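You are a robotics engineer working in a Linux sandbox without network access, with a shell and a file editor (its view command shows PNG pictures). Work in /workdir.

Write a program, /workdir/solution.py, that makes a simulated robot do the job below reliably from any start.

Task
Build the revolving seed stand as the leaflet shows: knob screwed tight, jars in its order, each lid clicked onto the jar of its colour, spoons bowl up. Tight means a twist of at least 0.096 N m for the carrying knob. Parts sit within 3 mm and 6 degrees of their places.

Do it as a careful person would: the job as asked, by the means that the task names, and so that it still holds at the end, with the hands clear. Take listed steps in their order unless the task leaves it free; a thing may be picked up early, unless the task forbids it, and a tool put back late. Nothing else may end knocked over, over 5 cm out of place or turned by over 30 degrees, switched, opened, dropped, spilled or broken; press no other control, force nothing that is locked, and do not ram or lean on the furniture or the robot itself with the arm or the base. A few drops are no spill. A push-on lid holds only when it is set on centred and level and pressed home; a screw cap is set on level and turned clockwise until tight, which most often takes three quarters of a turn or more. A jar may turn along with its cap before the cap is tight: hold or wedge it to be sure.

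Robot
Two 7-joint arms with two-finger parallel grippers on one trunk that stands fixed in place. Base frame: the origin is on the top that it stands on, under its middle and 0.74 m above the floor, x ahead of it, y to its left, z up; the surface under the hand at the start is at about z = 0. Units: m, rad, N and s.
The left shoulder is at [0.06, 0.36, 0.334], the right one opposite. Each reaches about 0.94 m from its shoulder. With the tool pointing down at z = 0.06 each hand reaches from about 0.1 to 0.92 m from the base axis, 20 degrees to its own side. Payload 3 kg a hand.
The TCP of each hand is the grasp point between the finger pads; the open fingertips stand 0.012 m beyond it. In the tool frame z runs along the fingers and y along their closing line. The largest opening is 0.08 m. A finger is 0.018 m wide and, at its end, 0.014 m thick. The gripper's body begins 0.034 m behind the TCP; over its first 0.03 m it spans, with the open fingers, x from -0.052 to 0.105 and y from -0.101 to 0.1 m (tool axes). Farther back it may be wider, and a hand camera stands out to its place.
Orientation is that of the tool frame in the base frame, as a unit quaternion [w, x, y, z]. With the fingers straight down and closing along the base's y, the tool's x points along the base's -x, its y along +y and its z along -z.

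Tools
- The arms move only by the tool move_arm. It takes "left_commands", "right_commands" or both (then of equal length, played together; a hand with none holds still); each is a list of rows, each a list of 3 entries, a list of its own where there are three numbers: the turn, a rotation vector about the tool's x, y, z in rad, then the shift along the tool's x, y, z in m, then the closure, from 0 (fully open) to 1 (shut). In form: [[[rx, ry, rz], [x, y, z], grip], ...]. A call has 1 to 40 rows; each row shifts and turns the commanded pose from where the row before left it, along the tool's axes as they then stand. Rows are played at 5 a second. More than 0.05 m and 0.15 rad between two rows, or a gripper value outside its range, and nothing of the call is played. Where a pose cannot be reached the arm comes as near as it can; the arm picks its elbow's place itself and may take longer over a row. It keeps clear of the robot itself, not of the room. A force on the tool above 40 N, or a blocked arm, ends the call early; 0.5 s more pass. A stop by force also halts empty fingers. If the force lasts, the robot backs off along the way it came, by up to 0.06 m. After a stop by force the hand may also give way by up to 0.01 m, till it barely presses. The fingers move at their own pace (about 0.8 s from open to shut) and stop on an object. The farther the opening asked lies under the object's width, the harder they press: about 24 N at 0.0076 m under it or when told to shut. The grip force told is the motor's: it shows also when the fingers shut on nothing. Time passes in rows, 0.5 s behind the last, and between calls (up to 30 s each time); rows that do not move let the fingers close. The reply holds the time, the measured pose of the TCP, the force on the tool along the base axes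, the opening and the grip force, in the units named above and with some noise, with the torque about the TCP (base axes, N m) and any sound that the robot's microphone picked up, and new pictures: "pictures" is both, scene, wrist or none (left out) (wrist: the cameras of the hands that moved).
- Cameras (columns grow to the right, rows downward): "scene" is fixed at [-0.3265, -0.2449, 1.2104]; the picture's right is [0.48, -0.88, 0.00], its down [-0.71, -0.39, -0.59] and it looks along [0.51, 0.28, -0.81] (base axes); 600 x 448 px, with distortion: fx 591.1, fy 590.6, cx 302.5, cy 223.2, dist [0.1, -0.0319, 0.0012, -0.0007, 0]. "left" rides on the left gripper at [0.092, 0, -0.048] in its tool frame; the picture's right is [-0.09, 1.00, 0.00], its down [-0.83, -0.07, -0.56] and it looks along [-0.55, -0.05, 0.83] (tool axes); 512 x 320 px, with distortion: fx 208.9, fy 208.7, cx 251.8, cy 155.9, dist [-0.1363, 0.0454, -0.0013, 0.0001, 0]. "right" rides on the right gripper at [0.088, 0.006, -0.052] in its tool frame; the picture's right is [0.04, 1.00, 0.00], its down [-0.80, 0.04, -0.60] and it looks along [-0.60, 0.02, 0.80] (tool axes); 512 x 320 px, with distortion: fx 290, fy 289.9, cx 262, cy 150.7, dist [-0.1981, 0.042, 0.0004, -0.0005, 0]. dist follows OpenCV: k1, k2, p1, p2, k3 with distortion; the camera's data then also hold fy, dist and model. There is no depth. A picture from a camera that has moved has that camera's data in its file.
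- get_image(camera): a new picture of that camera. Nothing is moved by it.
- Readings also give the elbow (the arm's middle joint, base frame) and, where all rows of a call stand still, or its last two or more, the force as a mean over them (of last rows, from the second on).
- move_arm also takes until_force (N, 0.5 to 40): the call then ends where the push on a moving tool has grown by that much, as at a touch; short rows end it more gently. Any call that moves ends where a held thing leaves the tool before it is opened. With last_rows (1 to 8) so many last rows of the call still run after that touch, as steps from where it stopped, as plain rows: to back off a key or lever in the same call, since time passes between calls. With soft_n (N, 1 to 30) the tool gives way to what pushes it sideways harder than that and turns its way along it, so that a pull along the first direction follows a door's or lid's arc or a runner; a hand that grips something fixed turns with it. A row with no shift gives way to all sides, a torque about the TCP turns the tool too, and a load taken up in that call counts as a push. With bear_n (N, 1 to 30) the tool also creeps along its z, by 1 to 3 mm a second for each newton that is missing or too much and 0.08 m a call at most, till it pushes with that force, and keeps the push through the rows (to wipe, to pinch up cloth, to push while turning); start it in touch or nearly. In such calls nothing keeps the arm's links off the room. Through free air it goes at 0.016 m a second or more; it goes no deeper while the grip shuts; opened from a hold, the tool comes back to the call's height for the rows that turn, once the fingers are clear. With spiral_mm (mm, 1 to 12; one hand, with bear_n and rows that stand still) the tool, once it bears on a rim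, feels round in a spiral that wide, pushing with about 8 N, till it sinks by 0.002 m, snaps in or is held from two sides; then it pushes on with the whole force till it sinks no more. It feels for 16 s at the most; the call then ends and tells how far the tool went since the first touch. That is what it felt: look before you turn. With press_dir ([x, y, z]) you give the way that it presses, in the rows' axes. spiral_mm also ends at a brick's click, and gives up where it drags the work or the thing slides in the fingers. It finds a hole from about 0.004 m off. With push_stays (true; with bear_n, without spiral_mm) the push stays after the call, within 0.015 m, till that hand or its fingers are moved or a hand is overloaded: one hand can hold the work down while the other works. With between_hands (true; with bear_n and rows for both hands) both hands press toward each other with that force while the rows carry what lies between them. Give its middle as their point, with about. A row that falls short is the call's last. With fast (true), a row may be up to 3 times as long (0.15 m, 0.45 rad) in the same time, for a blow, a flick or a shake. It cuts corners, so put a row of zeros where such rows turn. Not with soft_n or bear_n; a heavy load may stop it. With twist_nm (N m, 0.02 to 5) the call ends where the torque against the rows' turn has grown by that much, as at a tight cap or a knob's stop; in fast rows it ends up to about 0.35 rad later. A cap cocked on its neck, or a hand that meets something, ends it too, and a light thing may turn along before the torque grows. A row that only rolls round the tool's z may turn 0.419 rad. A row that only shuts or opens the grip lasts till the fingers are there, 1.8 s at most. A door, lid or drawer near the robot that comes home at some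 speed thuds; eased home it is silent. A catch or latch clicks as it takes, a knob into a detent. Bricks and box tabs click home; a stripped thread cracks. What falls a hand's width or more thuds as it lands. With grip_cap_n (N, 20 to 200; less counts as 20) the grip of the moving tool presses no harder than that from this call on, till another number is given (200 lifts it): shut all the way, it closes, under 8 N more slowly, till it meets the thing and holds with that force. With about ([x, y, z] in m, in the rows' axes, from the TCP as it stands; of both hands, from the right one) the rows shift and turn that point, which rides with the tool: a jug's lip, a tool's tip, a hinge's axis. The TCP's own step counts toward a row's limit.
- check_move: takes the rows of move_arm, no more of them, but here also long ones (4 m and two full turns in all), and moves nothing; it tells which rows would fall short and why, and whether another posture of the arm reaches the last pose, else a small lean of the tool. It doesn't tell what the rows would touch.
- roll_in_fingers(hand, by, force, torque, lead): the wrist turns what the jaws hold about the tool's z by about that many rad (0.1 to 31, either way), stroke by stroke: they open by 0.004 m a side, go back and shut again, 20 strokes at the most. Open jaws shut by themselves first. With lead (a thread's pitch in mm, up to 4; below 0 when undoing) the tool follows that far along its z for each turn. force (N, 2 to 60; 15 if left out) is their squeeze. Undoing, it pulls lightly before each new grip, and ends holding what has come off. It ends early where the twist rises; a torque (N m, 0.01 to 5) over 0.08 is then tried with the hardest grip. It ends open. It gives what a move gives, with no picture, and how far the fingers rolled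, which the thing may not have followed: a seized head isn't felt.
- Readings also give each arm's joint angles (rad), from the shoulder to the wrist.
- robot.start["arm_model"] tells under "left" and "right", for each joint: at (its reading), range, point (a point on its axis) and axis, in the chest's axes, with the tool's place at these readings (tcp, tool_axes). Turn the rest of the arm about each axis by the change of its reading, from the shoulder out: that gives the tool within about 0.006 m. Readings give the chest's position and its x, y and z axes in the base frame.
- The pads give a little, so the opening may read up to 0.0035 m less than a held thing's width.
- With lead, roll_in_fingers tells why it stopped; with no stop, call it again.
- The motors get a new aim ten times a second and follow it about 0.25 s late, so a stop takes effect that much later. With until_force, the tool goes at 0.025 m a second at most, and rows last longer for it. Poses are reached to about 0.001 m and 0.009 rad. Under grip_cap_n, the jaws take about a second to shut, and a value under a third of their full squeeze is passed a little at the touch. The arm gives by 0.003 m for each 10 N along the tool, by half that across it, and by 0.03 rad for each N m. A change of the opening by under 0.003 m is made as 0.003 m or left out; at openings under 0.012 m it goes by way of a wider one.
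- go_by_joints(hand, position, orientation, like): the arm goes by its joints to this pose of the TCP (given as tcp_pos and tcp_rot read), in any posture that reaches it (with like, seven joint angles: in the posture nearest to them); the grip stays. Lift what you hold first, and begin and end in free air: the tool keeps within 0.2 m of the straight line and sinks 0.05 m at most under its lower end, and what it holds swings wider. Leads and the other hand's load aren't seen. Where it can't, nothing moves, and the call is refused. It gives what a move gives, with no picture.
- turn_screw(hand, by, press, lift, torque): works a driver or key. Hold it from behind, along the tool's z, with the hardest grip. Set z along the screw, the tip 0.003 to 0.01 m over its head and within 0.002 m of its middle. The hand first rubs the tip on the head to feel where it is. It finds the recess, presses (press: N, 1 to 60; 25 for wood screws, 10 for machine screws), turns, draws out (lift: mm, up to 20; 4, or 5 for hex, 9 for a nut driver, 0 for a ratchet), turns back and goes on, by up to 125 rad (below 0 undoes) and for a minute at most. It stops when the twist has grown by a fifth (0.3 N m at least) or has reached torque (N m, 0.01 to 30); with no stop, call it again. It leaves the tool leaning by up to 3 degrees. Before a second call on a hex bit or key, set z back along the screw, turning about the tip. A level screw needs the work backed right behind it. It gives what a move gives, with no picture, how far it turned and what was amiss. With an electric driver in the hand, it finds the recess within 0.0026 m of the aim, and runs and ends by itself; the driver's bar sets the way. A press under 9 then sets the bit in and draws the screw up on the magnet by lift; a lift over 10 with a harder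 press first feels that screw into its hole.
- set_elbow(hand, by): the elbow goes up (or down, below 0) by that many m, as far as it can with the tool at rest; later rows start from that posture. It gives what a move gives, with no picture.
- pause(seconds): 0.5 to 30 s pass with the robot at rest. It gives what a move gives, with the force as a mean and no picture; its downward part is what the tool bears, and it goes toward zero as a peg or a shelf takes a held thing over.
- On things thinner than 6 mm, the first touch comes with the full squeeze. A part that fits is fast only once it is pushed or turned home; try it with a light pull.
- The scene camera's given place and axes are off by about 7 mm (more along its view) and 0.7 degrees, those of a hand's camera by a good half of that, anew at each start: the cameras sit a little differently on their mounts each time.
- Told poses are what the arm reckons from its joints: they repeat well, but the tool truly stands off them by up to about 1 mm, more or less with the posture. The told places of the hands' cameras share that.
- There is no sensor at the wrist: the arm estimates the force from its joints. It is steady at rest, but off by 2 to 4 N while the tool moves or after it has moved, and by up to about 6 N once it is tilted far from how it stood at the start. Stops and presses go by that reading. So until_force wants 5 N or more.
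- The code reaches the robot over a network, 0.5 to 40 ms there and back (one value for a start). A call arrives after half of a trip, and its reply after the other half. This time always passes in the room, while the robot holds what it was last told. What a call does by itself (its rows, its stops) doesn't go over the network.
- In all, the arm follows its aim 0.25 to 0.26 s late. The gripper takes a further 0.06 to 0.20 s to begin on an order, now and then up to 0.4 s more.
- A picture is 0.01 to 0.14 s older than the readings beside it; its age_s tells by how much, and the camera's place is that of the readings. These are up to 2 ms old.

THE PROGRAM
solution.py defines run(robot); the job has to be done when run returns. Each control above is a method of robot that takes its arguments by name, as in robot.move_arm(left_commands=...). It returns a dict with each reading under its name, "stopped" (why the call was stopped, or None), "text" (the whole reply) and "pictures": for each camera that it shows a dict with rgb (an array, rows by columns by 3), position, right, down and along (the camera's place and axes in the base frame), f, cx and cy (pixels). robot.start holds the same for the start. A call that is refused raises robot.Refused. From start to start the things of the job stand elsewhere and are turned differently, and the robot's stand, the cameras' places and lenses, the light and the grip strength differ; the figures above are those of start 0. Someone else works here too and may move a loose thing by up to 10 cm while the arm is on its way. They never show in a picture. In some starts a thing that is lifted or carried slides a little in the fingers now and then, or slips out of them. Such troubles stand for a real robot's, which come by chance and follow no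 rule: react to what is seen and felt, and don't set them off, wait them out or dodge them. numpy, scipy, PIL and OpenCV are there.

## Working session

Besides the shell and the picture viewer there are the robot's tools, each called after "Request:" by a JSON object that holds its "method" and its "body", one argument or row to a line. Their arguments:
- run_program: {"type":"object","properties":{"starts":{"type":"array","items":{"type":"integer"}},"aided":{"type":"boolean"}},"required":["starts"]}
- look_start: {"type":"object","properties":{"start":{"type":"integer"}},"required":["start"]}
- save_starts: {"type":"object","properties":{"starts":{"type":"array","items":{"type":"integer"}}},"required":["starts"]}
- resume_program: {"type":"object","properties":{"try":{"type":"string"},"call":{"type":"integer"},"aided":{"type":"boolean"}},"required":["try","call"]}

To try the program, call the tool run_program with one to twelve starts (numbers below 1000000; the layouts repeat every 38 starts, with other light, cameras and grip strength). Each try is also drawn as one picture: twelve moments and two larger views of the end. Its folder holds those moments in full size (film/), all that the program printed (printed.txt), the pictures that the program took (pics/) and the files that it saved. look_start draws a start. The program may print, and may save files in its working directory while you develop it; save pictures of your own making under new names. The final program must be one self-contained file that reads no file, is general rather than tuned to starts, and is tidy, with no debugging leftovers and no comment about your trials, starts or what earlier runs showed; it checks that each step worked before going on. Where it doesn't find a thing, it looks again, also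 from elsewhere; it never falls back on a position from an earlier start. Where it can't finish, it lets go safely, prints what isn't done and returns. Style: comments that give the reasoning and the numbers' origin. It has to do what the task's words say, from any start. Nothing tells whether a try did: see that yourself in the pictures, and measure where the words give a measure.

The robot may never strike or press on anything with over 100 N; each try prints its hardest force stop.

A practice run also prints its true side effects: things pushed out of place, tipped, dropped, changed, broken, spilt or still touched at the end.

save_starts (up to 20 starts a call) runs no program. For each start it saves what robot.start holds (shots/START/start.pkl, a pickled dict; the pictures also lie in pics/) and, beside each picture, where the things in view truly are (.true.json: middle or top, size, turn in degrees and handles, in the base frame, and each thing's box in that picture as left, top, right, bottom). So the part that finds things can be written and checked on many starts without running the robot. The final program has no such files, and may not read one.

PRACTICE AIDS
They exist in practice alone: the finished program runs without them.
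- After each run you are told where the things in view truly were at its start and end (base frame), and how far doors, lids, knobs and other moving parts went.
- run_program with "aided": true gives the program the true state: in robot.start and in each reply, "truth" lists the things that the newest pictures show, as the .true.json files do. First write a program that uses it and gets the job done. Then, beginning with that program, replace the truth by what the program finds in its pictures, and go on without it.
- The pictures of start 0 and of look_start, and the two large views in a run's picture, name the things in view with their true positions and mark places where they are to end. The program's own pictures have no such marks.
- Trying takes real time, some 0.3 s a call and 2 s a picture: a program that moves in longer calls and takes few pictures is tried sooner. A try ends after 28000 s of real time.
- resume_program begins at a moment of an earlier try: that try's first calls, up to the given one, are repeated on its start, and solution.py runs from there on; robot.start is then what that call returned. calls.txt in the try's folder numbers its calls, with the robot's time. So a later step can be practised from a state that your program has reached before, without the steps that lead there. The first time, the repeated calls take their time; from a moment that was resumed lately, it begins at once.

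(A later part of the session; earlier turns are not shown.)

```bash
cd /workdir && cat dev/p4_plan.py
```

```text
# ---------------------------------------------------------------------------------------------
# Choosing grips and places
# ---------------------------------------------------------------------------------------------

ANY_YAW = np.arange(24) * np.pi / 12
SWING = 0.28  # a tight ring is worked down by turning it this far to either side
STROKE = 2.1  # the knob is turned so far with each grip
WIDE, NARROW = 18, 9  # how far the fingers open beyond a part's width: on the table, and on the stand
SHIFTS = np.multiply.outer([35, 60, 90], AROUND[::3]).reshape(-1, 3)  # by which a thing may be moved aside


@dataclass
class Way:
    """How a part is taken, and where it is let go."""
    cost: float
    part: Thing
    arm: Arm
    pick: np.ndarray
    width: float
    upright: float  # the hand's lean at which the part is upright
    spare: float = NARROW
    drop: np.ndarray = None
    to_seat: bool = False
    blind: bool = False  # the stand can't be seen with the part in hand

    def carried(self, pose):
        """The part as it will be with the hand at a pose."""
        rotation = tool_axes(pose) @ tool_axes(self.pick).T
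        return replace(self.part).move(pose[:3] - self.pick[:3], rotation, self.pick[:3])

    def as_it_is(self):
        """The height and lean at which to let go so that the part comes to lie as it does now."""
        z, lean = self.pick[2] - self.part.surface[:, 2].min(), self.pick[4]
        return max(z, lowest_tcp(lean)), lean

    def righting(self):
        """The height and lean at which to let go so that the part comes to stand; None if there is none.

        Near the table the hand can't lean far, so a low part is let go aslant, well within the
        angle at which it would tip over. One that is upside down gets onto its edge first.
        """
        shape, options = self.part.shape, []
        for lean in np.arange(-1.2, 1.2, 0.02):
            then = self.carried(np.array([0, 0, 0, 0, lean]))
            depth = -min(then.surface[:, 2].min(), then.place[2])
            fall = max(lowest_tcp(lean) - depth, 0)
            slant, limit = ((then.tilt, 0.6 * np.arctan(2 * shape.profile[0, 1] / shape.height))
                            if self.part.lying else (abs(then.tilt - np.pi / 2), 0.1))
            if fall < 12 and slant < limit:
                options.append((fall + 40 * slant, depth + fall, lean))
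        return min(options)[1:] if options else None


def cheapest(ways):
    return sorted((way for way in ways if np.isfinite(way.cost)), key=lambda way: way.cost)


def best_pose(arm, poses, costs, ask):
    """The cheapest pose and its cost; with ask, the cheapest that the robot's own check allows too.

    A closer look shifts a pose by a few mm, so one at the very edge of the arm's reach costs extra.
    """
    best = np.inf, poses[0]
    for cost, pose in ((costs[index], poses[index]) for index in np.argsort(costs)[:6]):
        if cost < best[0] and (not ask or arm.reaches(pose, margin=10)):
            return cost, pose
        if cost + 10 < best[0] and arm.reaches(pose):
            best = cost + 10, pose
    return best


@contextmanager
def supposed(thing, **changes):
    """Plan as if a thing were otherwise."""
    real = vars(thing).copy()
    vars(thing).update(changes)
    yield
    vars(thing).update(real)


def grip_height(part, lean):
    """The TCP over the underside of a part that isn't on its side."""
    return max(part.handling.grip, part.handling.floor + lowest_tcp(lean))


def kinds_of_grip(part):
    """(place of the TCP, yaws, lean, width between the pads, lean at which the part would be upright)."""
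    handling, spoon = part.handling, part.shape is SPOON
    floor = part.surface[:, 2].min() * (part.propped and not spoon)
    if not part.lying:
        for lean in Handling.leans + (0.82, 0.91, 0.98) * (handling.pinch > 0):
            if part.upright:
                yield part.along(grip_height(part, lean)), ANY_YAW, lean, handling.width, lean
            else:
                yield at_height(part.place, floor + grip_height(part, lean)), ANY_YAW, lean, handling.width, np.inf
        return
    # With the pads across it, leaning the hand the other way stands it up.
    for lean, side in itertools.product((0.91, 0.79, 0.6, 0.36, 0, -0.45), (0, 1)):
        yaw, upright = part.yaw + side * np.pi, lean + (2 * side - 1) * part.tilt
        grips = []
        if -0.5 < upright < 0.75:
            grips += [(grip_height(part, upright), yaw, handling.width, upright)]
        elif handling.pinch:
            grips += [(handling.pinch, yaw, handling.width, upright)]
        # These serve only to shift it: a spoon by whatever end sticks out, anything else end to end.
        if spoon:
            grips += [(along, yaw, width, np.inf) for along, width in ((12, 6), (38, 6), (88, 17))]
        elif abs(part.tilt - np.pi / 2) < SLANT:
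            grips += [(part.shape.height / 2, yaw + np.pi / 2, part.shape.height, np.inf)]
        lowest = floor + lowest_tcp(lean) - 1.5 * spoon  # a spoon on the table needs the tips right down on it
        for along, yaw, width, upright in grips:
            yield np.maximum(part.along(along), [-np.inf, -np.inf, lowest]), [yaw], lean, width, upright


class Planner:
    def __init__(self, room, arms):
        self.room, self.arms = room, arms

    def lookout(self, place, arms):
        """An arm and a pose from which to look down, at a place or else higher up."""
        for higher in (0, 70, 140):
            options = []
            for arm, lean in itertools.product(arms, (0, 0.5)):
                poses = arm.poses(raised(place, higher), ANY_YAW, lean)
                cost, pose = best_pose(arm, poses, arm.rate(poses, 80), ask=True)
                options.append((cost + 3 * lean + 2 * (not arm.calibrated), arm, pose))
            cost, arm, pose = min(options, key=lambda option: option[0])
            if np.isfinite(cost):
                return arm, pose
        raise NoWay("no hand can get a close look")

    def grips(self, part, skip=()):
        """The best way to take a part for each arm and kind of grip.

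        Where there is none, the fingers open less, the yaws between are tried, and a propped part is taken higher.
        """
        found = []
        for spare, between, higher in ((WIDE, 0, 1.5), (NARROW, 0, 3), (NARROW, 1 / 3, 4), (NARROW, -1 / 3, 5)):
            for arm, (place, yaws, lean, width, upright) in itertools.product(self.arms, kinds_of_grip(part)):
                poses = arm.poses(raised(place, higher * part.propped), np.add(yaws, between * ANY_YAW[1]), lean)
                costs = arm.rate(poses, width + spare, [part, *skip]) + 0.5 * (not arm.calibrated)
                if part.shape is SPOON and part.upright:  # its bowl goes between the fingers best flat to them
                    costs += 8 * np.cos(poses[:, 3] - part.yaw) ** 2
                cost, pose = best_pose(arm, poses, costs + 3 * np.isinf(upright), ask=not skip)
                if np.isfinite(cost):
                    found.append(Way(cost, part, arm, pose, width, upright, spare))
                    yield found[-1]
            if found:
                break

    def seating(self, arm, part, lean, origin=None, skip=()):
        """The cost and the best pose that holds a part in its seat; origin is the part's in the tool frame."""
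        room, ask, yaws, swing = self.room, not skip, ANY_YAW, (0,)
        if part in room.column:
            skip = [*room.column, *skip]
            swing = np.linspace(0, -STROKE, 7) if part is room.knob else (-SWING, 0, SWING)
        else:
            skip = [part, room.plate, *room.jars, *skip]
            if lean in part.handling.leans:  # the fingers have room only if they close across the spoke
                yaws = room.spoke(part) + np.add.outer([0, np.pi], [0, -0.15, 0.15]).ravel()
        poses = arm.poses(room.seat(part), yaws, lean)
        poses[:, :3] += grip_height(part, lean) * UP if origin is None else -tool_axes(poses) @ origin
        return best_pose(arm, poses, arm.rate(poses, part.handling.width + NARROW, skip, swing), ask)

    def to_seat(self, part):
        """The ways to take a part straight to its seat, the best first. An upright hand is preferred."""
        found = []
        for way in self.grips(part) if part.shape is SPOON or part.upright and not part.propped else ():
            if way.upright in part.handling.leans or part.shape is SPOON and abs(way.upright) < 1.25:
                origin = (part.place - way.pick[:3]) @ tool_axes(way.pick)
                cost, drop = self.seating(way.arm, part, way.upright, origin)
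                found.append(replace(way, cost=way.cost + cost + 5 * abs(way.upright), drop=drop, to_seat=True))
        return cheapest(found)

    @staticmethod
    def to_spot(grips, spot, stand_up):
        found = []
        for way in grips:
            if release := way.righting() if stand_up else way.as_it_is():
                z, lean = release
                drops = way.arm.poses(at_height(spot, z), ANY_YAW, lean)
                extra = 10 * way.carried(drops[0]).tilt if stand_up else 2 * abs(lean)
                found += [replace(way, cost=way.cost + cost + extra, drop=drop)
                          for drop, cost in zip(drops, way.arm.rate(drops, way.width + WIDE, [way.part]))]
        return cheapest(found)

    def free_spots(self, part):
        """Bare places on the table between the arms: roomy ones first, and of those the nearer."""
        room, radius = self.room, max((part.handling.pinch + 10) * part.lying, part.shape.radius)
        gap = room.gap(TABLE + 3 * UP, [part]) - radius
        reach = np.array([np.linalg.norm((TABLE - shoulder)[..., :2], axis=2) for shoulder in room.shoulders])
        way = np.linalg.norm(TABLE - part.place, axis=2)
        usable = (gap > 12) & (TABLE[..., 0] > 180) & (abs(TABLE[..., 1]) < 400) & (reach.min(0) > 320) & (way > 25)
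        if part is not room.foot:
            gap = np.minimum(gap, np.linalg.norm(TABLE - room.foot.place, axis=2) - 125 - radius)
        chart = usable * (gap > 0) * (300 + gap.clip(0, 80) - 0.08 * way - 0.3 * (reach.max(0) - 600).clip(0)
                                      - 0.6 * (300 - TABLE[..., 0]).clip(0))
        return list(peaks(chart, 14, 40))

    def site_is_good(self):
        """Whether the whole stand can be built where the foot is, however the plate ends up turned."""
        room, loose = self.room, self.room.parts[1:]

        def served(part):
            return any(np.isfinite(self.seating(arm, part, part.handling.leans[0], skip=loose)[0])
                       for arm in self.arms)

        good = room.gap(room.foot.place + 30 * UP, room.parts) > 85 and all(map(served, room.column[1:]))
        for yaw in ANY_YAW[::2]:
            with supposed(room.plate, place=room.foot.place, axes=turn(yaw * UP)):
                good = good and served(room.spoons[0])
        in_block = [spoon for spoon in room.spoons if spoon.upright and spoon not in room.built]
        return good and not any(map(self.is_in_the_way, in_block))

    def can_go_on(self, part, next_up):
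        if part is self.room.foot:
            return self.site_is_good()
        if not part.upright and part.shape is not SPOON:
            return any(self.to_spot(self.grips(part), part.middle, stand_up=True))
        return any(self.to_seat(part) if next_up else self.grips(part))

    def relays(self, part, next_up=False):
        """The ways to put a part on a free spot from which it can go on: upright, or else better turned."""
        grips = [] if part.shape is SPOON and part.upright else list(self.grips(part))
        stand_ups = (False,) if part.upright or part.shape is SPOON else (True, False)
        for stand_up, spot in itertools.product(stand_ups, self.free_spots(part) if grips else ()):
            for way in self.to_spot(grips, spot, stand_up)[:8 if part.lying and not stand_up else 2]:
                then = way.carried(way.drop).come_to_rest()
                with supposed(part, place=then.place, axes=then.axes):
                    good = self.can_go_on(part, next_up)
                if good and way.arm.reaches(way.drop):
                    yield way

    def along_shifts(self, points, skip):
        """For each of the SHIFTS: whether points get there without brushing anything, and the room they gain."""
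        gaps = self.room.gap(np.multiply.outer(np.linspace(0, 1, 10), SHIFTS)[:, :, None] + points, skip)
        return gaps.min((0, 2)) >= min(gaps[0].min(), 4), (gaps[-1].clip(0, 90) - gaps[0].clip(0, 90)).mean(-1)

    def drags(self, part):
        """The ways to draw a small part into the open, pressed under the shut fingertips."""
        shape, spots = part.shape, []
        free, gains = self.along_shifts(part.surface, [part])
        if shape is SPOON:
            spots = [part.along(z) + 3 * UP for z in (8, 50, 90) if part.along(z)[2] < 12]
        elif part.lying and not part.propped:  # across its axis it would roll out from under them
            spots = [part.along(part.handling.pinch) + shape.radius * UP]
            free &= abs(unit(SHIFTS) @ part.axes[:, 2]) > 0.97
        elif shape.height < 16 and not part.propped:
            spots = at_height(part.place, shape.height) + 0.6 * shape.radius * AROUND[::8]
        off_centre = part.middle - TABLE.mean((0, 1))
        gains += 0.3 * (np.linalg.norm(off_centre) - np.linalg.norm(off_centre + SHIFTS, axis=1))
        found = []
        for arm, lean, spot in itertools.product(self.arms, Handling.leans + (0.91, 1.05), spots):
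            poses = arm.poses(spot, ANY_YAW, lean)
            poses[:, :3] -= tool_axes(poses) @ [-9 * np.sign(lean), 0, 12]  # the tips' lowest edge
            found += [Way(cost, part, arm, pose, 0, np.inf) for pose, cost in zip(poses, arm.rate(poses, 0, [part]))]
        for way in cheapest(found)[:30]:
            ends = way.pick + np.c_[SHIFTS, 0 * SHIFTS[:, :2]]
            costs = sum(way.arm.rate(way.pick + share * (ends - way.pick), 0, [part]) for share in (0.3, 0.65, 1))
            costs = np.where(free & (gains > 2), costs - gains, np.inf)
            if np.isfinite(costs.min()) and way.arm.route(hover(way.pick), [way.pick, ends[costs.argmin()]]):
                yield replace(way, drop=ends[costs.argmin()])

    def stand_aside(self, part):
        """The ways to carry the stand, by its knob or else its spindle, away from a part that has fallen against it."""
        room, site = self.room, self.room.foot.place
        if not room.built or part.propped or apart(part.middle, site) > 190:
            return
        handle, z = room.foot, max([66] + [ring.along(ring.shape.height)[2] + 13.5 for ring in room.built[1:]])
        if room.knob in room.built:
            handle, z = room.knob, room.knob.place[2] + room.knob.handling.grip
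        free, _ = self.along_shifts(site + np.r_[62 * AROUND + 3 * UP, 75 * AROUND + 26 * UP], room.built)
        gains = np.linalg.norm((part.middle - site - SHIFTS)[:, :2], axis=1) - apart(part.middle, site)
        for shift in SHIFTS[[index for index in np.argsort(-gains) if free[index] and gains[index] > 20]]:
            with supposed(room.foot, place=site + shift):
                good = self.site_is_good()
            for arm in self.arms if good else ():
                poses = arm.poses(at_height(site, z), ANY_YAW, 0)
                costs = sum(arm.rate(poses + np.r_[share * shift, 0, 0], 48, room.built) for share in (0, 0.5, 1))
                cost, pose = best_pose(arm, poses, costs, ask=True)
                if np.isfinite(cost) and arm.reaches(drop := pose + np.r_[shift, 0, 0]):
                    yield Way(cost, handle, arm, pose, handle.handling.width, 0, drop=drop)

    def is_in_the_way(self, part):
        """Whether the finished stand would stand on a part, or leave no room to take it."""
        room = self.room
        with supposed(room.foot, shape=FINISHED):
            return part.place is not None and (apart(part.middle, room.foot.place) < 105
                                               or not any(self.grips(part, room.parts[1:])))

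    def in_seat(self, part):
        """The ways to take hold of a part again that has stopped short of home."""
        found = []
        for arm, lean in itertools.product(self.arms, part.handling.leans):
            cost, drop = self.seating(arm, part, lean)
            pick = np.r_[part.along(grip_height(part, lean)), drop[3:]]
            found.append(Way(cost + 5 * abs(lean), part, arm, pick, part.handling.width, lean, NARROW, drop, True))
        return cheapest(found)

    def ways(self, part, next_up=True):
        """Straight to its seat if that can be done; else by a free spot; else room is made for the hand."""
        def own_ways():
            return itertools.chain(self.to_seat(part) if next_up else (), self.relays(part, next_up))

        yield from own_ways()
        neighbours = self.room.solids([part, *self.room.spoons, *self.room.built])
        for other in sorted(neighbours, key=lambda other: apart(other.place, part.place))[:4]:
            with supposed(other, place=None):
                helps = any(own_ways())
            if helps:
                yield from self.relays(other)
        yield from self.drags(part)
        yield from self.stand_aside(part)
```

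```bash
cd /workdir && cat dev/p5_job.py
```

```text
# ---------------------------------------------------------------------------------------------
# The job
# ---------------------------------------------------------------------------------------------

TOUCH = 7  # N; the force reading wanders by up to 4 N in a move
HOME = 1.8  # a part this near to its seat's height is home; the task allows 3 mm
PITCH = 1.25  # of the spindle's M8 thread
MOST_ATTEMPTS, MOST_STEPS = 16, 80


class Builder:
    def __init__(self, robot):
        self.room = Room()
        self.arms = [Arm(robot, side, self.room) for side in ("left", "right")]
        self.planner = Planner(self.room, self.arms)
        self.way = None  # the way of the part that is in hand
        self.clicked = []  # the lids that were heard to snap on
        self.finished = False

    # -- looking ------------------------------------------------------------------------------

    def sweep_views(self, stations, radius=280):
        """Pictures from high up, with the hands drawn in; stations are (swing toward the middle, lean)."""
        views = []
        for arm, other in itertools.permutations(self.arms):
            other.park()
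            arm.opening = 20  # nearly shut, the fingers hide least
            for swing, lean in stations:
                with suppress(NoWay):
                    arm.travel(arm.from_polar(radius, -swing * arm.outward, 380, 0, lean))
                    views.append(arm.view())
        return views

    def survey(self, attempt):
        """Find everything anew, from other places at each attempt, and from more if something is missing."""
        room, off, views = self.room, (0, 0.15, -0.15)[attempt % 3], []
        if room.leaflet.place is None:
            # Until the wall is known, the hands only rise, draw in and stay upright.
            for arm in self.arms:
                start = arm.polar(arm.pose)
                arm.play(arm.sweep([start, at_height(start, 390), np.r_[280, start[1], 390, start[3:]]], 40))
            views += self.sweep_views([(0.8 + off, 0), (0.3 + off, 0), (-0.3, 0)])
            room.find_leaflet(views)
        for radius in (280, 450):
            upright = [(0.5 - off, 0.1), (-0.5, 0.3)] * (not views or radius > 280)
            views += self.sweep_views([(1.35 + off, 0.45), (0.75 + off, 0.45), (0.1 + off, 0.45), *upright], radius)
            if room.built:
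                room.find_stand(views)
            room.find_all(views, [arm for arm in self.arms if not arm.calibrated])
            if room.solids() == room.parts:
                break

    def calibrate(self, arm):
        """Feel the table's height, then set the camera right on the foot and what lies about it."""
        room = self.room
        for spot in self.planner.free_spots(replace(room.sleeve, place=room.foot.place)):
            poses = arm.poses(at_height(spot, 12), ANY_YAW, 0)
            costs = arm.rate(poses, 20)
            if np.isfinite(costs.min()):
                break
        else:
            raise Setback("there is no bare spot at which to feel the table")
        arm.opening = 20
        pose = poses[costs.argmin()]
        arm.travel(hover(pose))
        if arm.sink(arm.aim[2] - pose[2] - 14, TOUCH) or not arm.sink(30, TOUCH, step=1.2):
            raise Setback("the table isn't where it was seen")
        error = arm.tcp[2] - 12  # the fingertips stand 12 mm beyond the TCP
        arm.table, arm.aim = arm.table + error, arm.aim - error * UP
        arm.line(hover(pose))
        arm.opening, views = 80, []
        # An error of the mount turns with the hand, while the things stay: that tells them apart.
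        for place, (yaw, z) in itertools.product((room.foot.place, spot),
                                                 ((-1.6, 170), (0, 230), (1.6, 170), (3.0, 200), (0, 150))):
            with suppress(NoWay):
                if len(views) < 5:
                    arm.travel(arm.poses(at_height(place, z), [arm.kin.bearing(place) + yaw], 0)[0])
                    views.append(arm.view())
        if len(views) < 3:
            raise Setback(f"the {arm.side} camera has too few views to be set right")
        column = [thing for thing in room.column if thing in room.built or thing is room.foot]
        groups = [column] + [[thing] for thing in room.solids([*room.built, room.foot, *room.spoons])]
        fit(groups, views, ON_TABLE, room.screens, [arm], reaches=(10, 8, 5, 3, 2, 1.5, 1.5))
        arm.calibrated = True

    def views_from(self, arm, pose, aside):
        """Pictures from both sides of a pose, which see round whatever hides the middle."""
        views = []
        for side in (1, -1):
            with suppress(NoWay):
                arm.travel(pose + np.r_[side * aside * heading(pose[3] + np.pi / 2), 0, 0])
                views.append(arm.view())
        arm.travel(pose)
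        return views if len(views) == 2 else views + [arm.view()]

    def close_views(self, place, arms=()):
        arm, pose = self.planner.lookout(place, arms or self.arms)
        if not arm.calibrated:
            self.calibrate(arm)
        arm.opening = 80
        return self.views_from(arm, pose, 50)

    def see_stand(self, views):
        if self.room.see_stand(views) < SEEN:
            raise Setback("the stand isn't where it was")

    def see_tumbled(self, part):
        """Which face a small thing lies on shows only from close by."""
        with suppress(NoWay):
            views = self.close_views(raised(part.middle, 110))
            self.room.find(part, views, np.linalg.norm((TABLE - part.middle)[..., :2], axis=2) < 75)
        if part.place is None:
            raise Setback(f"the {part.name} isn't where it seemed to be")
        part.tumbled = False

    def see_part(self, part, views):
        before = replace(part)
        turns = either_way(0.3, 0.05) if part.lying else either_way(part.shape.period / 2, 0.1)
        search([part], views, level_grid((0, 0), 9, 1.5), turns, self.room.screens, part.middle)
        fit([[part]], views, freedom_of(part), self.room.screens)
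        if search([part], views, others=self.room.screens) < SEEN:
            part.become(before)
            part.tumbled = True
            raise Setback(f"the {part.name} isn't where it was")

    def see_load(self, arm):
        """Look how the part sits in the fingers now: about as it did, unless it has clearly slid or swung."""
        part, views, axes, found = arm.load, [arm.view()], turn(arm.pose[3] * UP), []
        others = [thing for thing in self.room.screens if thing is not part]
        for slide, swing, doubt in ((0, 0, 0), (8, 0, 0.1), (8, 0.5, 0.2)):
            trial = replace(part)
            search([trial], views, either_way(slide, 1, axes[:, 0])[:, None] + either_way(slide, 1),
                   either_way(swing, 0.04, axes[:, 1]), others, arm.tcp)
            fit([[Thing("grip", Shape(), arm.tcp, axes), trial]], views, SWUNG if part.shape is SPOON else IN_HAND,
                others, reaches=(6, 4, 3, 2, 1.5))
            found.append((search([trial], views, others=others) - doubt, trial))
        agreement, trial = max(found, key=lambda sighting: sighting[0])
        if agreement > 0.2:
            part.become(trial)
            arm.hold(part)

    # -- taking and leaving -------------------------------------------------------------------

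    def take(self, way):
        arm, part, self.way = way.arm, way.part, way
        arm.opening = min(way.width + way.spare, 80)
        before = replace(part)
        self.see_part(part, self.views_from(arm, hover(way.pick), 35))
        moved = part.place + part.axes @ before.local(way.pick[:3])
        way.pick[:3] = at_height(moved, max(moved[2], lowest_tcp(way.pick[4])) if before.propped else way.pick[2])
        way.pick[3] += wrap(part.yaw - before.yaw) * part.lying
        above = raised(way.pick, 4) if way.pick[2] < lowest_tcp(way.pick[4]) - 1 else way.pick
        arm.line(raised(hover(above), -8))
        if arm.sink(arm.aim[2] - above[2], TOUCH) and arm.tcp[2] > above[2] + 1.5:
            raise Setback(f"the hand met something on its way to the {part.name}")
        arm.settle(above[:3])
        if above is not way.pick:  # the pads reach under the stem's middle only with the tips on the table
            arm.sink(10, TOUCH, step=1.2)
        arm.grip(0)
        if abs(arm.width - way.width) > 3:
            part.tumbled = True
            raise Setback(f"the fingers missed the {part.name}")
        if np.isfinite(way.upright):  # the pads have centred it and set it square to themselves
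            closing, axis, pinched = arm.axes[:, 1], part.axes[:, 2], part.along(part.local(arm.tcp)[2])
            part.move(closing * (closing @ (arm.tcp - pinched)),
                      turn(np.cross(closing, axis) * (closing @ axis)), pinched)
        arm.hold(part)
        arm.heard = ""

    def lift(self, arm):
        arm.line(raised(arm.pose, 35), 6)
        self.see_load(arm)

    def let_go(self, arm, by):
        arm.load = None
        arm.grip(min(arm.width + by, 80))
        arm.line(hover(arm.pose), 12)

    def set_down(self, arm, pose):
        part = arm.load
        arm.travel(raised(pose, 35))
        arm.settle(raised(pose, 35)[:3])
        if not arm.sink(30, TOUCH):
            arm.sink(min(10, arm.aim[2] + 1.5 - lowest_tcp(pose[4])), TOUCH, step=1.5)
        self.let_go(arm, WIDE)
        part.come_to_rest().tumbled = True

    def drag(self, way):
        arm, part = way.arm, way.part
        arm.opening = 1
        arm.travel(hover(way.pick))
        if not arm.sink(arm.aim[2] - way.pick[2] - 8, TOUCH) and not arm.sink(20, TOUCH, step=1.2):
            raise Setback(f"the fingers didn't meet the {part.name}")
        part.move(way.drop[:3] - way.pick[:3], np.eye(3), 0).tumbled = True
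        arm.line(at_height(way.drop, arm.aim[2]), 4, pushing=True, bear_n=7, press_dir=arm.downward)
        arm.line(hover(arm.pose))

    def carry_stand(self, way):
        """Move the stand just clear of the table. Its 20 N draw the hand down by 6 of the 10 mm that it rises."""
        arm, room = way.arm, self.room
        arm.opening = way.width + WIDE
        self.see_stand(self.views_from(arm, hover(way.pick), 35))
        pick = np.r_[room.foot.place[:2], way.pick[2:]]
        arm.line(hover(pick))
        if arm.sink(arm.aim[2] - pick[2], TOUCH):
            raise Setback("the hand met something on its way to the stand")
        arm.grip(0)
        arm.line(raised(pick, 10), 3, pushing=True)
        arm.line(raised(way.drop, 10), 5, pushing=True)
        arm.line(way.drop, 2, pushing=True)
        for part in room.built:
            part.move(way.drop[:3] - pick[:3], np.eye(3), 0)
        self.let_go(arm, WIDE)
        self.see_stand(self.views_from(arm, arm.pose, 35))

    # -- fitting ------------------------------------------------------------------------------

    def approach(self, way):
        """Carry a part to over its seat."""
        arm, part, room = way.arm, way.part, self.room
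        top = max(thing.along(thing.shape.height)[2] for thing in room.built)
        above, seat = raised(way.drop, top + 12 - part.handling.home), room.seat(part)
        if not way.blind:
            self.see_stand(self.views_from(arm, above, 50))
        if apart(seat, room.seat(part)) > 6:
            cost, way.drop = self.planner.seating(arm, part, way.drop[4], arm.in_hand.place)
            if np.isinf(cost):
                raise Setback(f"the {part.name}'s seat has moved out of reach")
        arm.travel(at_height(way.drop, above[2]))

    def align(self, arm, part, mouth):
        """Hold a part upright, 3 mm over a point."""
        for gap in (12, 3):
            # Lean the hand by as much as the part has swung in the fingers.
            pose = arm.pose + np.r_[0, 0, 0, 0, np.cross(part.axes[:, 2], UP) @ arm.axes[:, 1]]
            pose[:3] = mouth + gap * UP - tool_axes(pose) @ arm.in_hand.place
            if arm.line(pose, 5, until_force=TOUCH):
                raise Setback(f"the {part.name} met something over its seat")
            if gap > 3:
                self.see_load(arm)
        arm.settle(mouth + 3 * UP, arm.in_hand.place)

    def start(self, way):
        """Get a part well into its seat. If it lands on the rim, it feels round for the hole;
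        a spoon would only swing in the fingers, so that is lifted and tried 2.5 mm aside instead."""
        arm, part, handling, spoon = way.arm, way.part, way.part.handling, way.part.shape is SPOON
        # A spoon beside its socket stands on the plate, 13 mm lower; a cocked jar gets about 6 mm in.
        well_in = handling.entry - (24 if spoon else 12 if part in self.room.jars else 1.5)
        for aside in [0, 0, *2.5 * AROUND[::8]][:8 if spoon else 3]:
            self.approach(way)
            self.align(arm, part, at_height(self.room.seat(part), handling.entry) + aside)
            arm.sink(part.place[2] - well_in + 4.5, TOUCH, step=1.2)
            if not spoon and part.place[2] > well_in:
                arm.rest(10, bear_n=7, spiral_mm=4, press_dir=arm.downward)
            if part.place[2] < well_in and self.room.is_started(part):
                return
            self.draw_out(arm, part)
        raise Setback(f"the {part.name} didn't go in")

    @staticmethod
    def draw_out(arm, part):
        arm.line(at_height(arm.pose, arm.tcp[2] + part.handling.entry + 8 - part.place[2]), 5)

    def lower(self, arm, part):
        """Take a part down to its seat; a ring that sits tight is worked down by turning it to and fro."""
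        home = part.handling.home
        if part.place[2] > home + 6:
            arm.sink(part.place[2] - home - 4, 10, step=3)
        if not arm.sink(part.place[2] - home + 6, TOUCH, step=1.2):
            self.draw_out(arm, part)
            raise Setback(f"there is nothing under the {part.name}")
        # The bearing takes so hard a push that it may slide up in the fingers; the hand follows it on.
        yaw, stuck, goal = arm.pose[3], 0, home + (-2.5 if part.shape is BEARING else 0.5)
        for side in [1, -1] * 30:
            before = part.place[2]
            if before < goal or stuck == 2 or part not in self.room.column:
                break
            # The arm gives 0.3 mm for each newton. The push grows to 30 N, but to 22 N where the seat is near.
            force = 22 if before < home + HOME else 30
            z = max(arm.aim[2] - np.clip(0.3 * (force - arm.push), -1, 3), arm.tcp[2] - 11)
            jolted = arm.line(np.r_[arm.aim[:2], z, yaw + side * SWING, arm.pose[4]], pushing=True)
            stuck = stuck + 1 if part.place[2] > before - 0.3 and (jolted or arm.push > force - 8) else 0
        arm.line(at_height(arm.pose, arm.tcp[2]))

    def click(self, arm, lid):
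        """Press a lid on, 5 N harder at each step, until it is heard to snap."""
        while "snap" not in arm.heard and lid not in self.clicked:
            if arm.tcp[2] - arm.aim[2] > 9.5 or lid.place[2] < lid.handling.home - 6:
                self.draw_out(arm, lid)
                lid.tumbled = True
                raise Setback(f"the {lid.name} didn't click")
            arm.line(raised(arm.pose, -1.5), pushing=True)
        self.clicked.append(lid)
        arm.line(at_height(arm.pose, arm.tcp[2] + lid.handling.home - lid.place[2]), 3)

    def screw(self, arm, knob):
        """Turn the knob down stroke by stroke, until it bears a twist well over the 0.096 N m asked.

        The torque reading drifts by about 0.1 N m while the arm moves, so the twist is taken at
        rest, as what the reading loses when the fingers open.
        """
        handling, yaw, proofs = knob.handling, arm.pose[3], 0
        to_go = knob.place[2] - handling.home
        arm.grip(0, grip_cap_n=20)  # the pads then slip before the thread is harmed
        for _ in range(34):  # the thread takes 6 turns; the rest is for it to catch
            goal = np.r_[arm.aim[:2], arm.tcp[2] - 1, yaw - STROKE, 0]
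            if to_go > 4.5:  # it is pressed on until the thread has surely caught
                arm.line(goal, pushing=True, bear_n=8)
            elif arm.line(goal, pushing=True, twist_nm=0.2):
                arm.line(arm.pose - [0, 0, 0, 0.12, 0], pushing=True)
            to_go = max(to_go - PITCH * (yaw - arm.pose[3]) / (2 * np.pi), 0)
            loaded, head = arm.twist, at_height(arm.tcp, handling.home + handling.grip + to_go)
            arm.load = None
            arm.grip(handling.width + NARROW)
            twist = abs(loaded - arm.twist)
            proofs = proofs + 1 if twist > 0.13 and to_go < 4.5 else 0
            knob.place = at_height(knob.place, handling.home + to_go)
            if proofs == 2:
                arm.rest(grip_cap_n=200)
                print(f"The knob is tight: it bore {twist:.2f} N m.")
                return
            arm.line(np.r_[head, yaw, 0])
            arm.settle(head)
            arm.grip(0)
            if abs(arm.width - handling.width) > 3:
                raise Setback("the knob has left the spindle")
            arm.hold(knob)
        raise Setback("the knob doesn't get tight")

    def drive_home(self, arm, part):
        room = self.room
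        (self.screw if part is room.knob else self.click if part in room.lids else self.lower)(arm, part)
        self.let_go(arm, NARROW)
        views = self.close_views(at_height(room.seat(part), max(arm.aim[2], 140)), [arm])
        part.tumbled = not room.see_on_seat(part, views)
        if part.tumbled:
            raise Setback(f"the {part.name} isn't seen on the stand")
        self.see_stand(views)
        if not room.is_home(part):
            raise Setback(f"the {part.name} isn't home")
        if part in room.column:
            part.place, part.axes = room.seat(part), turn(part.yaw * UP)
        room.built.append(part)

    # -- the steps ----------------------------------------------------------------------------

    def carry_out(self, ways):
        way = next(iter(ways), None)
        if way is None:
            raise Setback(f"no hand can go on with the {self.room.next_part.name}")
        arm, part = way.arm, way.part
        if not arm.calibrated:
            self.calibrate(arm)
        if part in self.room.built or not way.width:
            (self.carry_stand if way.width else self.drag)(way)
            return
        # The dish and the plate hide the stand, and a spoon from the table turns the camera off it.
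        way.blind = way.to_seat and (part.shape in (DISH, PLATE) or part.lying)
        if way.blind:
            self.see_stand(self.close_views(self.room.foot.place + (165 if part.lying else 130) * UP, [arm]))
        self.take(way)
        if not way.to_seat:
            self.lift(arm)
            self.set_down(arm, way.drop)
            return
        if not self.room.is_started(part):
            self.lift(arm)
            self.start(way)
        self.drive_home(arm, part)

    def inspect(self):
        """A last look at what has been put into the stand; anything amiss is to be done again."""
        room = self.room
        views = self.close_views(room.foot.place + 170 * UP)
        self.see_stand(views)
        for part in room.lids + room.spoons:
            if not (room.see_on_seat(part, views) and room.is_home(part)):
                room.built.remove(part)
                raise Setback(f"the {part.name} has left its place")
        self.finished = True

    def advance(self):
        """Do the next thing that the leaflet's next step needs."""
        room, planner, part = self.room, self.planner, self.room.next_part
        for arm in self.arms:
            arm.park()
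        if part is None:
            self.inspect()
        elif part.place is None:
            raise Setback(f"the {part.name} wasn't found")
        elif tumbled := [other for other in room.solids(room.built) if other.tumbled and not room.is_started(other)]:
            self.see_tumbled(tumbled[0])
        elif part is not room.foot:
            self.carry_out(planner.in_seat(part) if room.is_started(part) else planner.ways(part))
        elif not planner.site_is_good():
            self.carry_out(planner.ways(part, next_up=False))
        elif crowding := [other for other in room.parts[3:] if planner.is_in_the_way(other)]:
            self.carry_out(planner.ways(crowding[0], next_up=False))
        else:
            room.built.append(part)

    def withdraw(self):
        """Empty the hands safely and lift them."""
        for arm in self.arms:
            if arm.load is not None and not self.room.is_started(arm.load):
                with suppress(Setback):
                    arm.line(raised(arm.pose, 30), 6)
                    self.set_down(arm, self.way.pick)
            if arm.opening == 0:
                self.let_go(arm, NARROW)
            if arm.aim[2] < 180 and arm.pose[4] <= STEEP:
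                with suppress(Setback):
                    arm.line(at_height(arm.pose, 180))
            arm.opening = 80

    def build(self, troubles):
        steps = iter(range(MOST_STEPS, 0, -1))
        for attempt in range(MOST_ATTEMPTS):
            try:
                self.withdraw()
                self.survey(attempt)
                while not self.finished and next(steps, 0):
                    self.advance()
                return
            except troubles as trouble:
                print(f"Setback: {trouble}.")


def run(robot):
    builder, troubles = Builder(robot), (Setback, robot.Refused)
    builder.build(troubles)
    for last_move in (builder.withdraw, *(arm.park for arm in builder.arms)):
        with suppress(*troubles):
            last_move()
    left = [part.name for part in builder.room.parts if part not in builder.room.built]
    print("Not done: " + ", ".join(left) if left else "The stand is built.")
```

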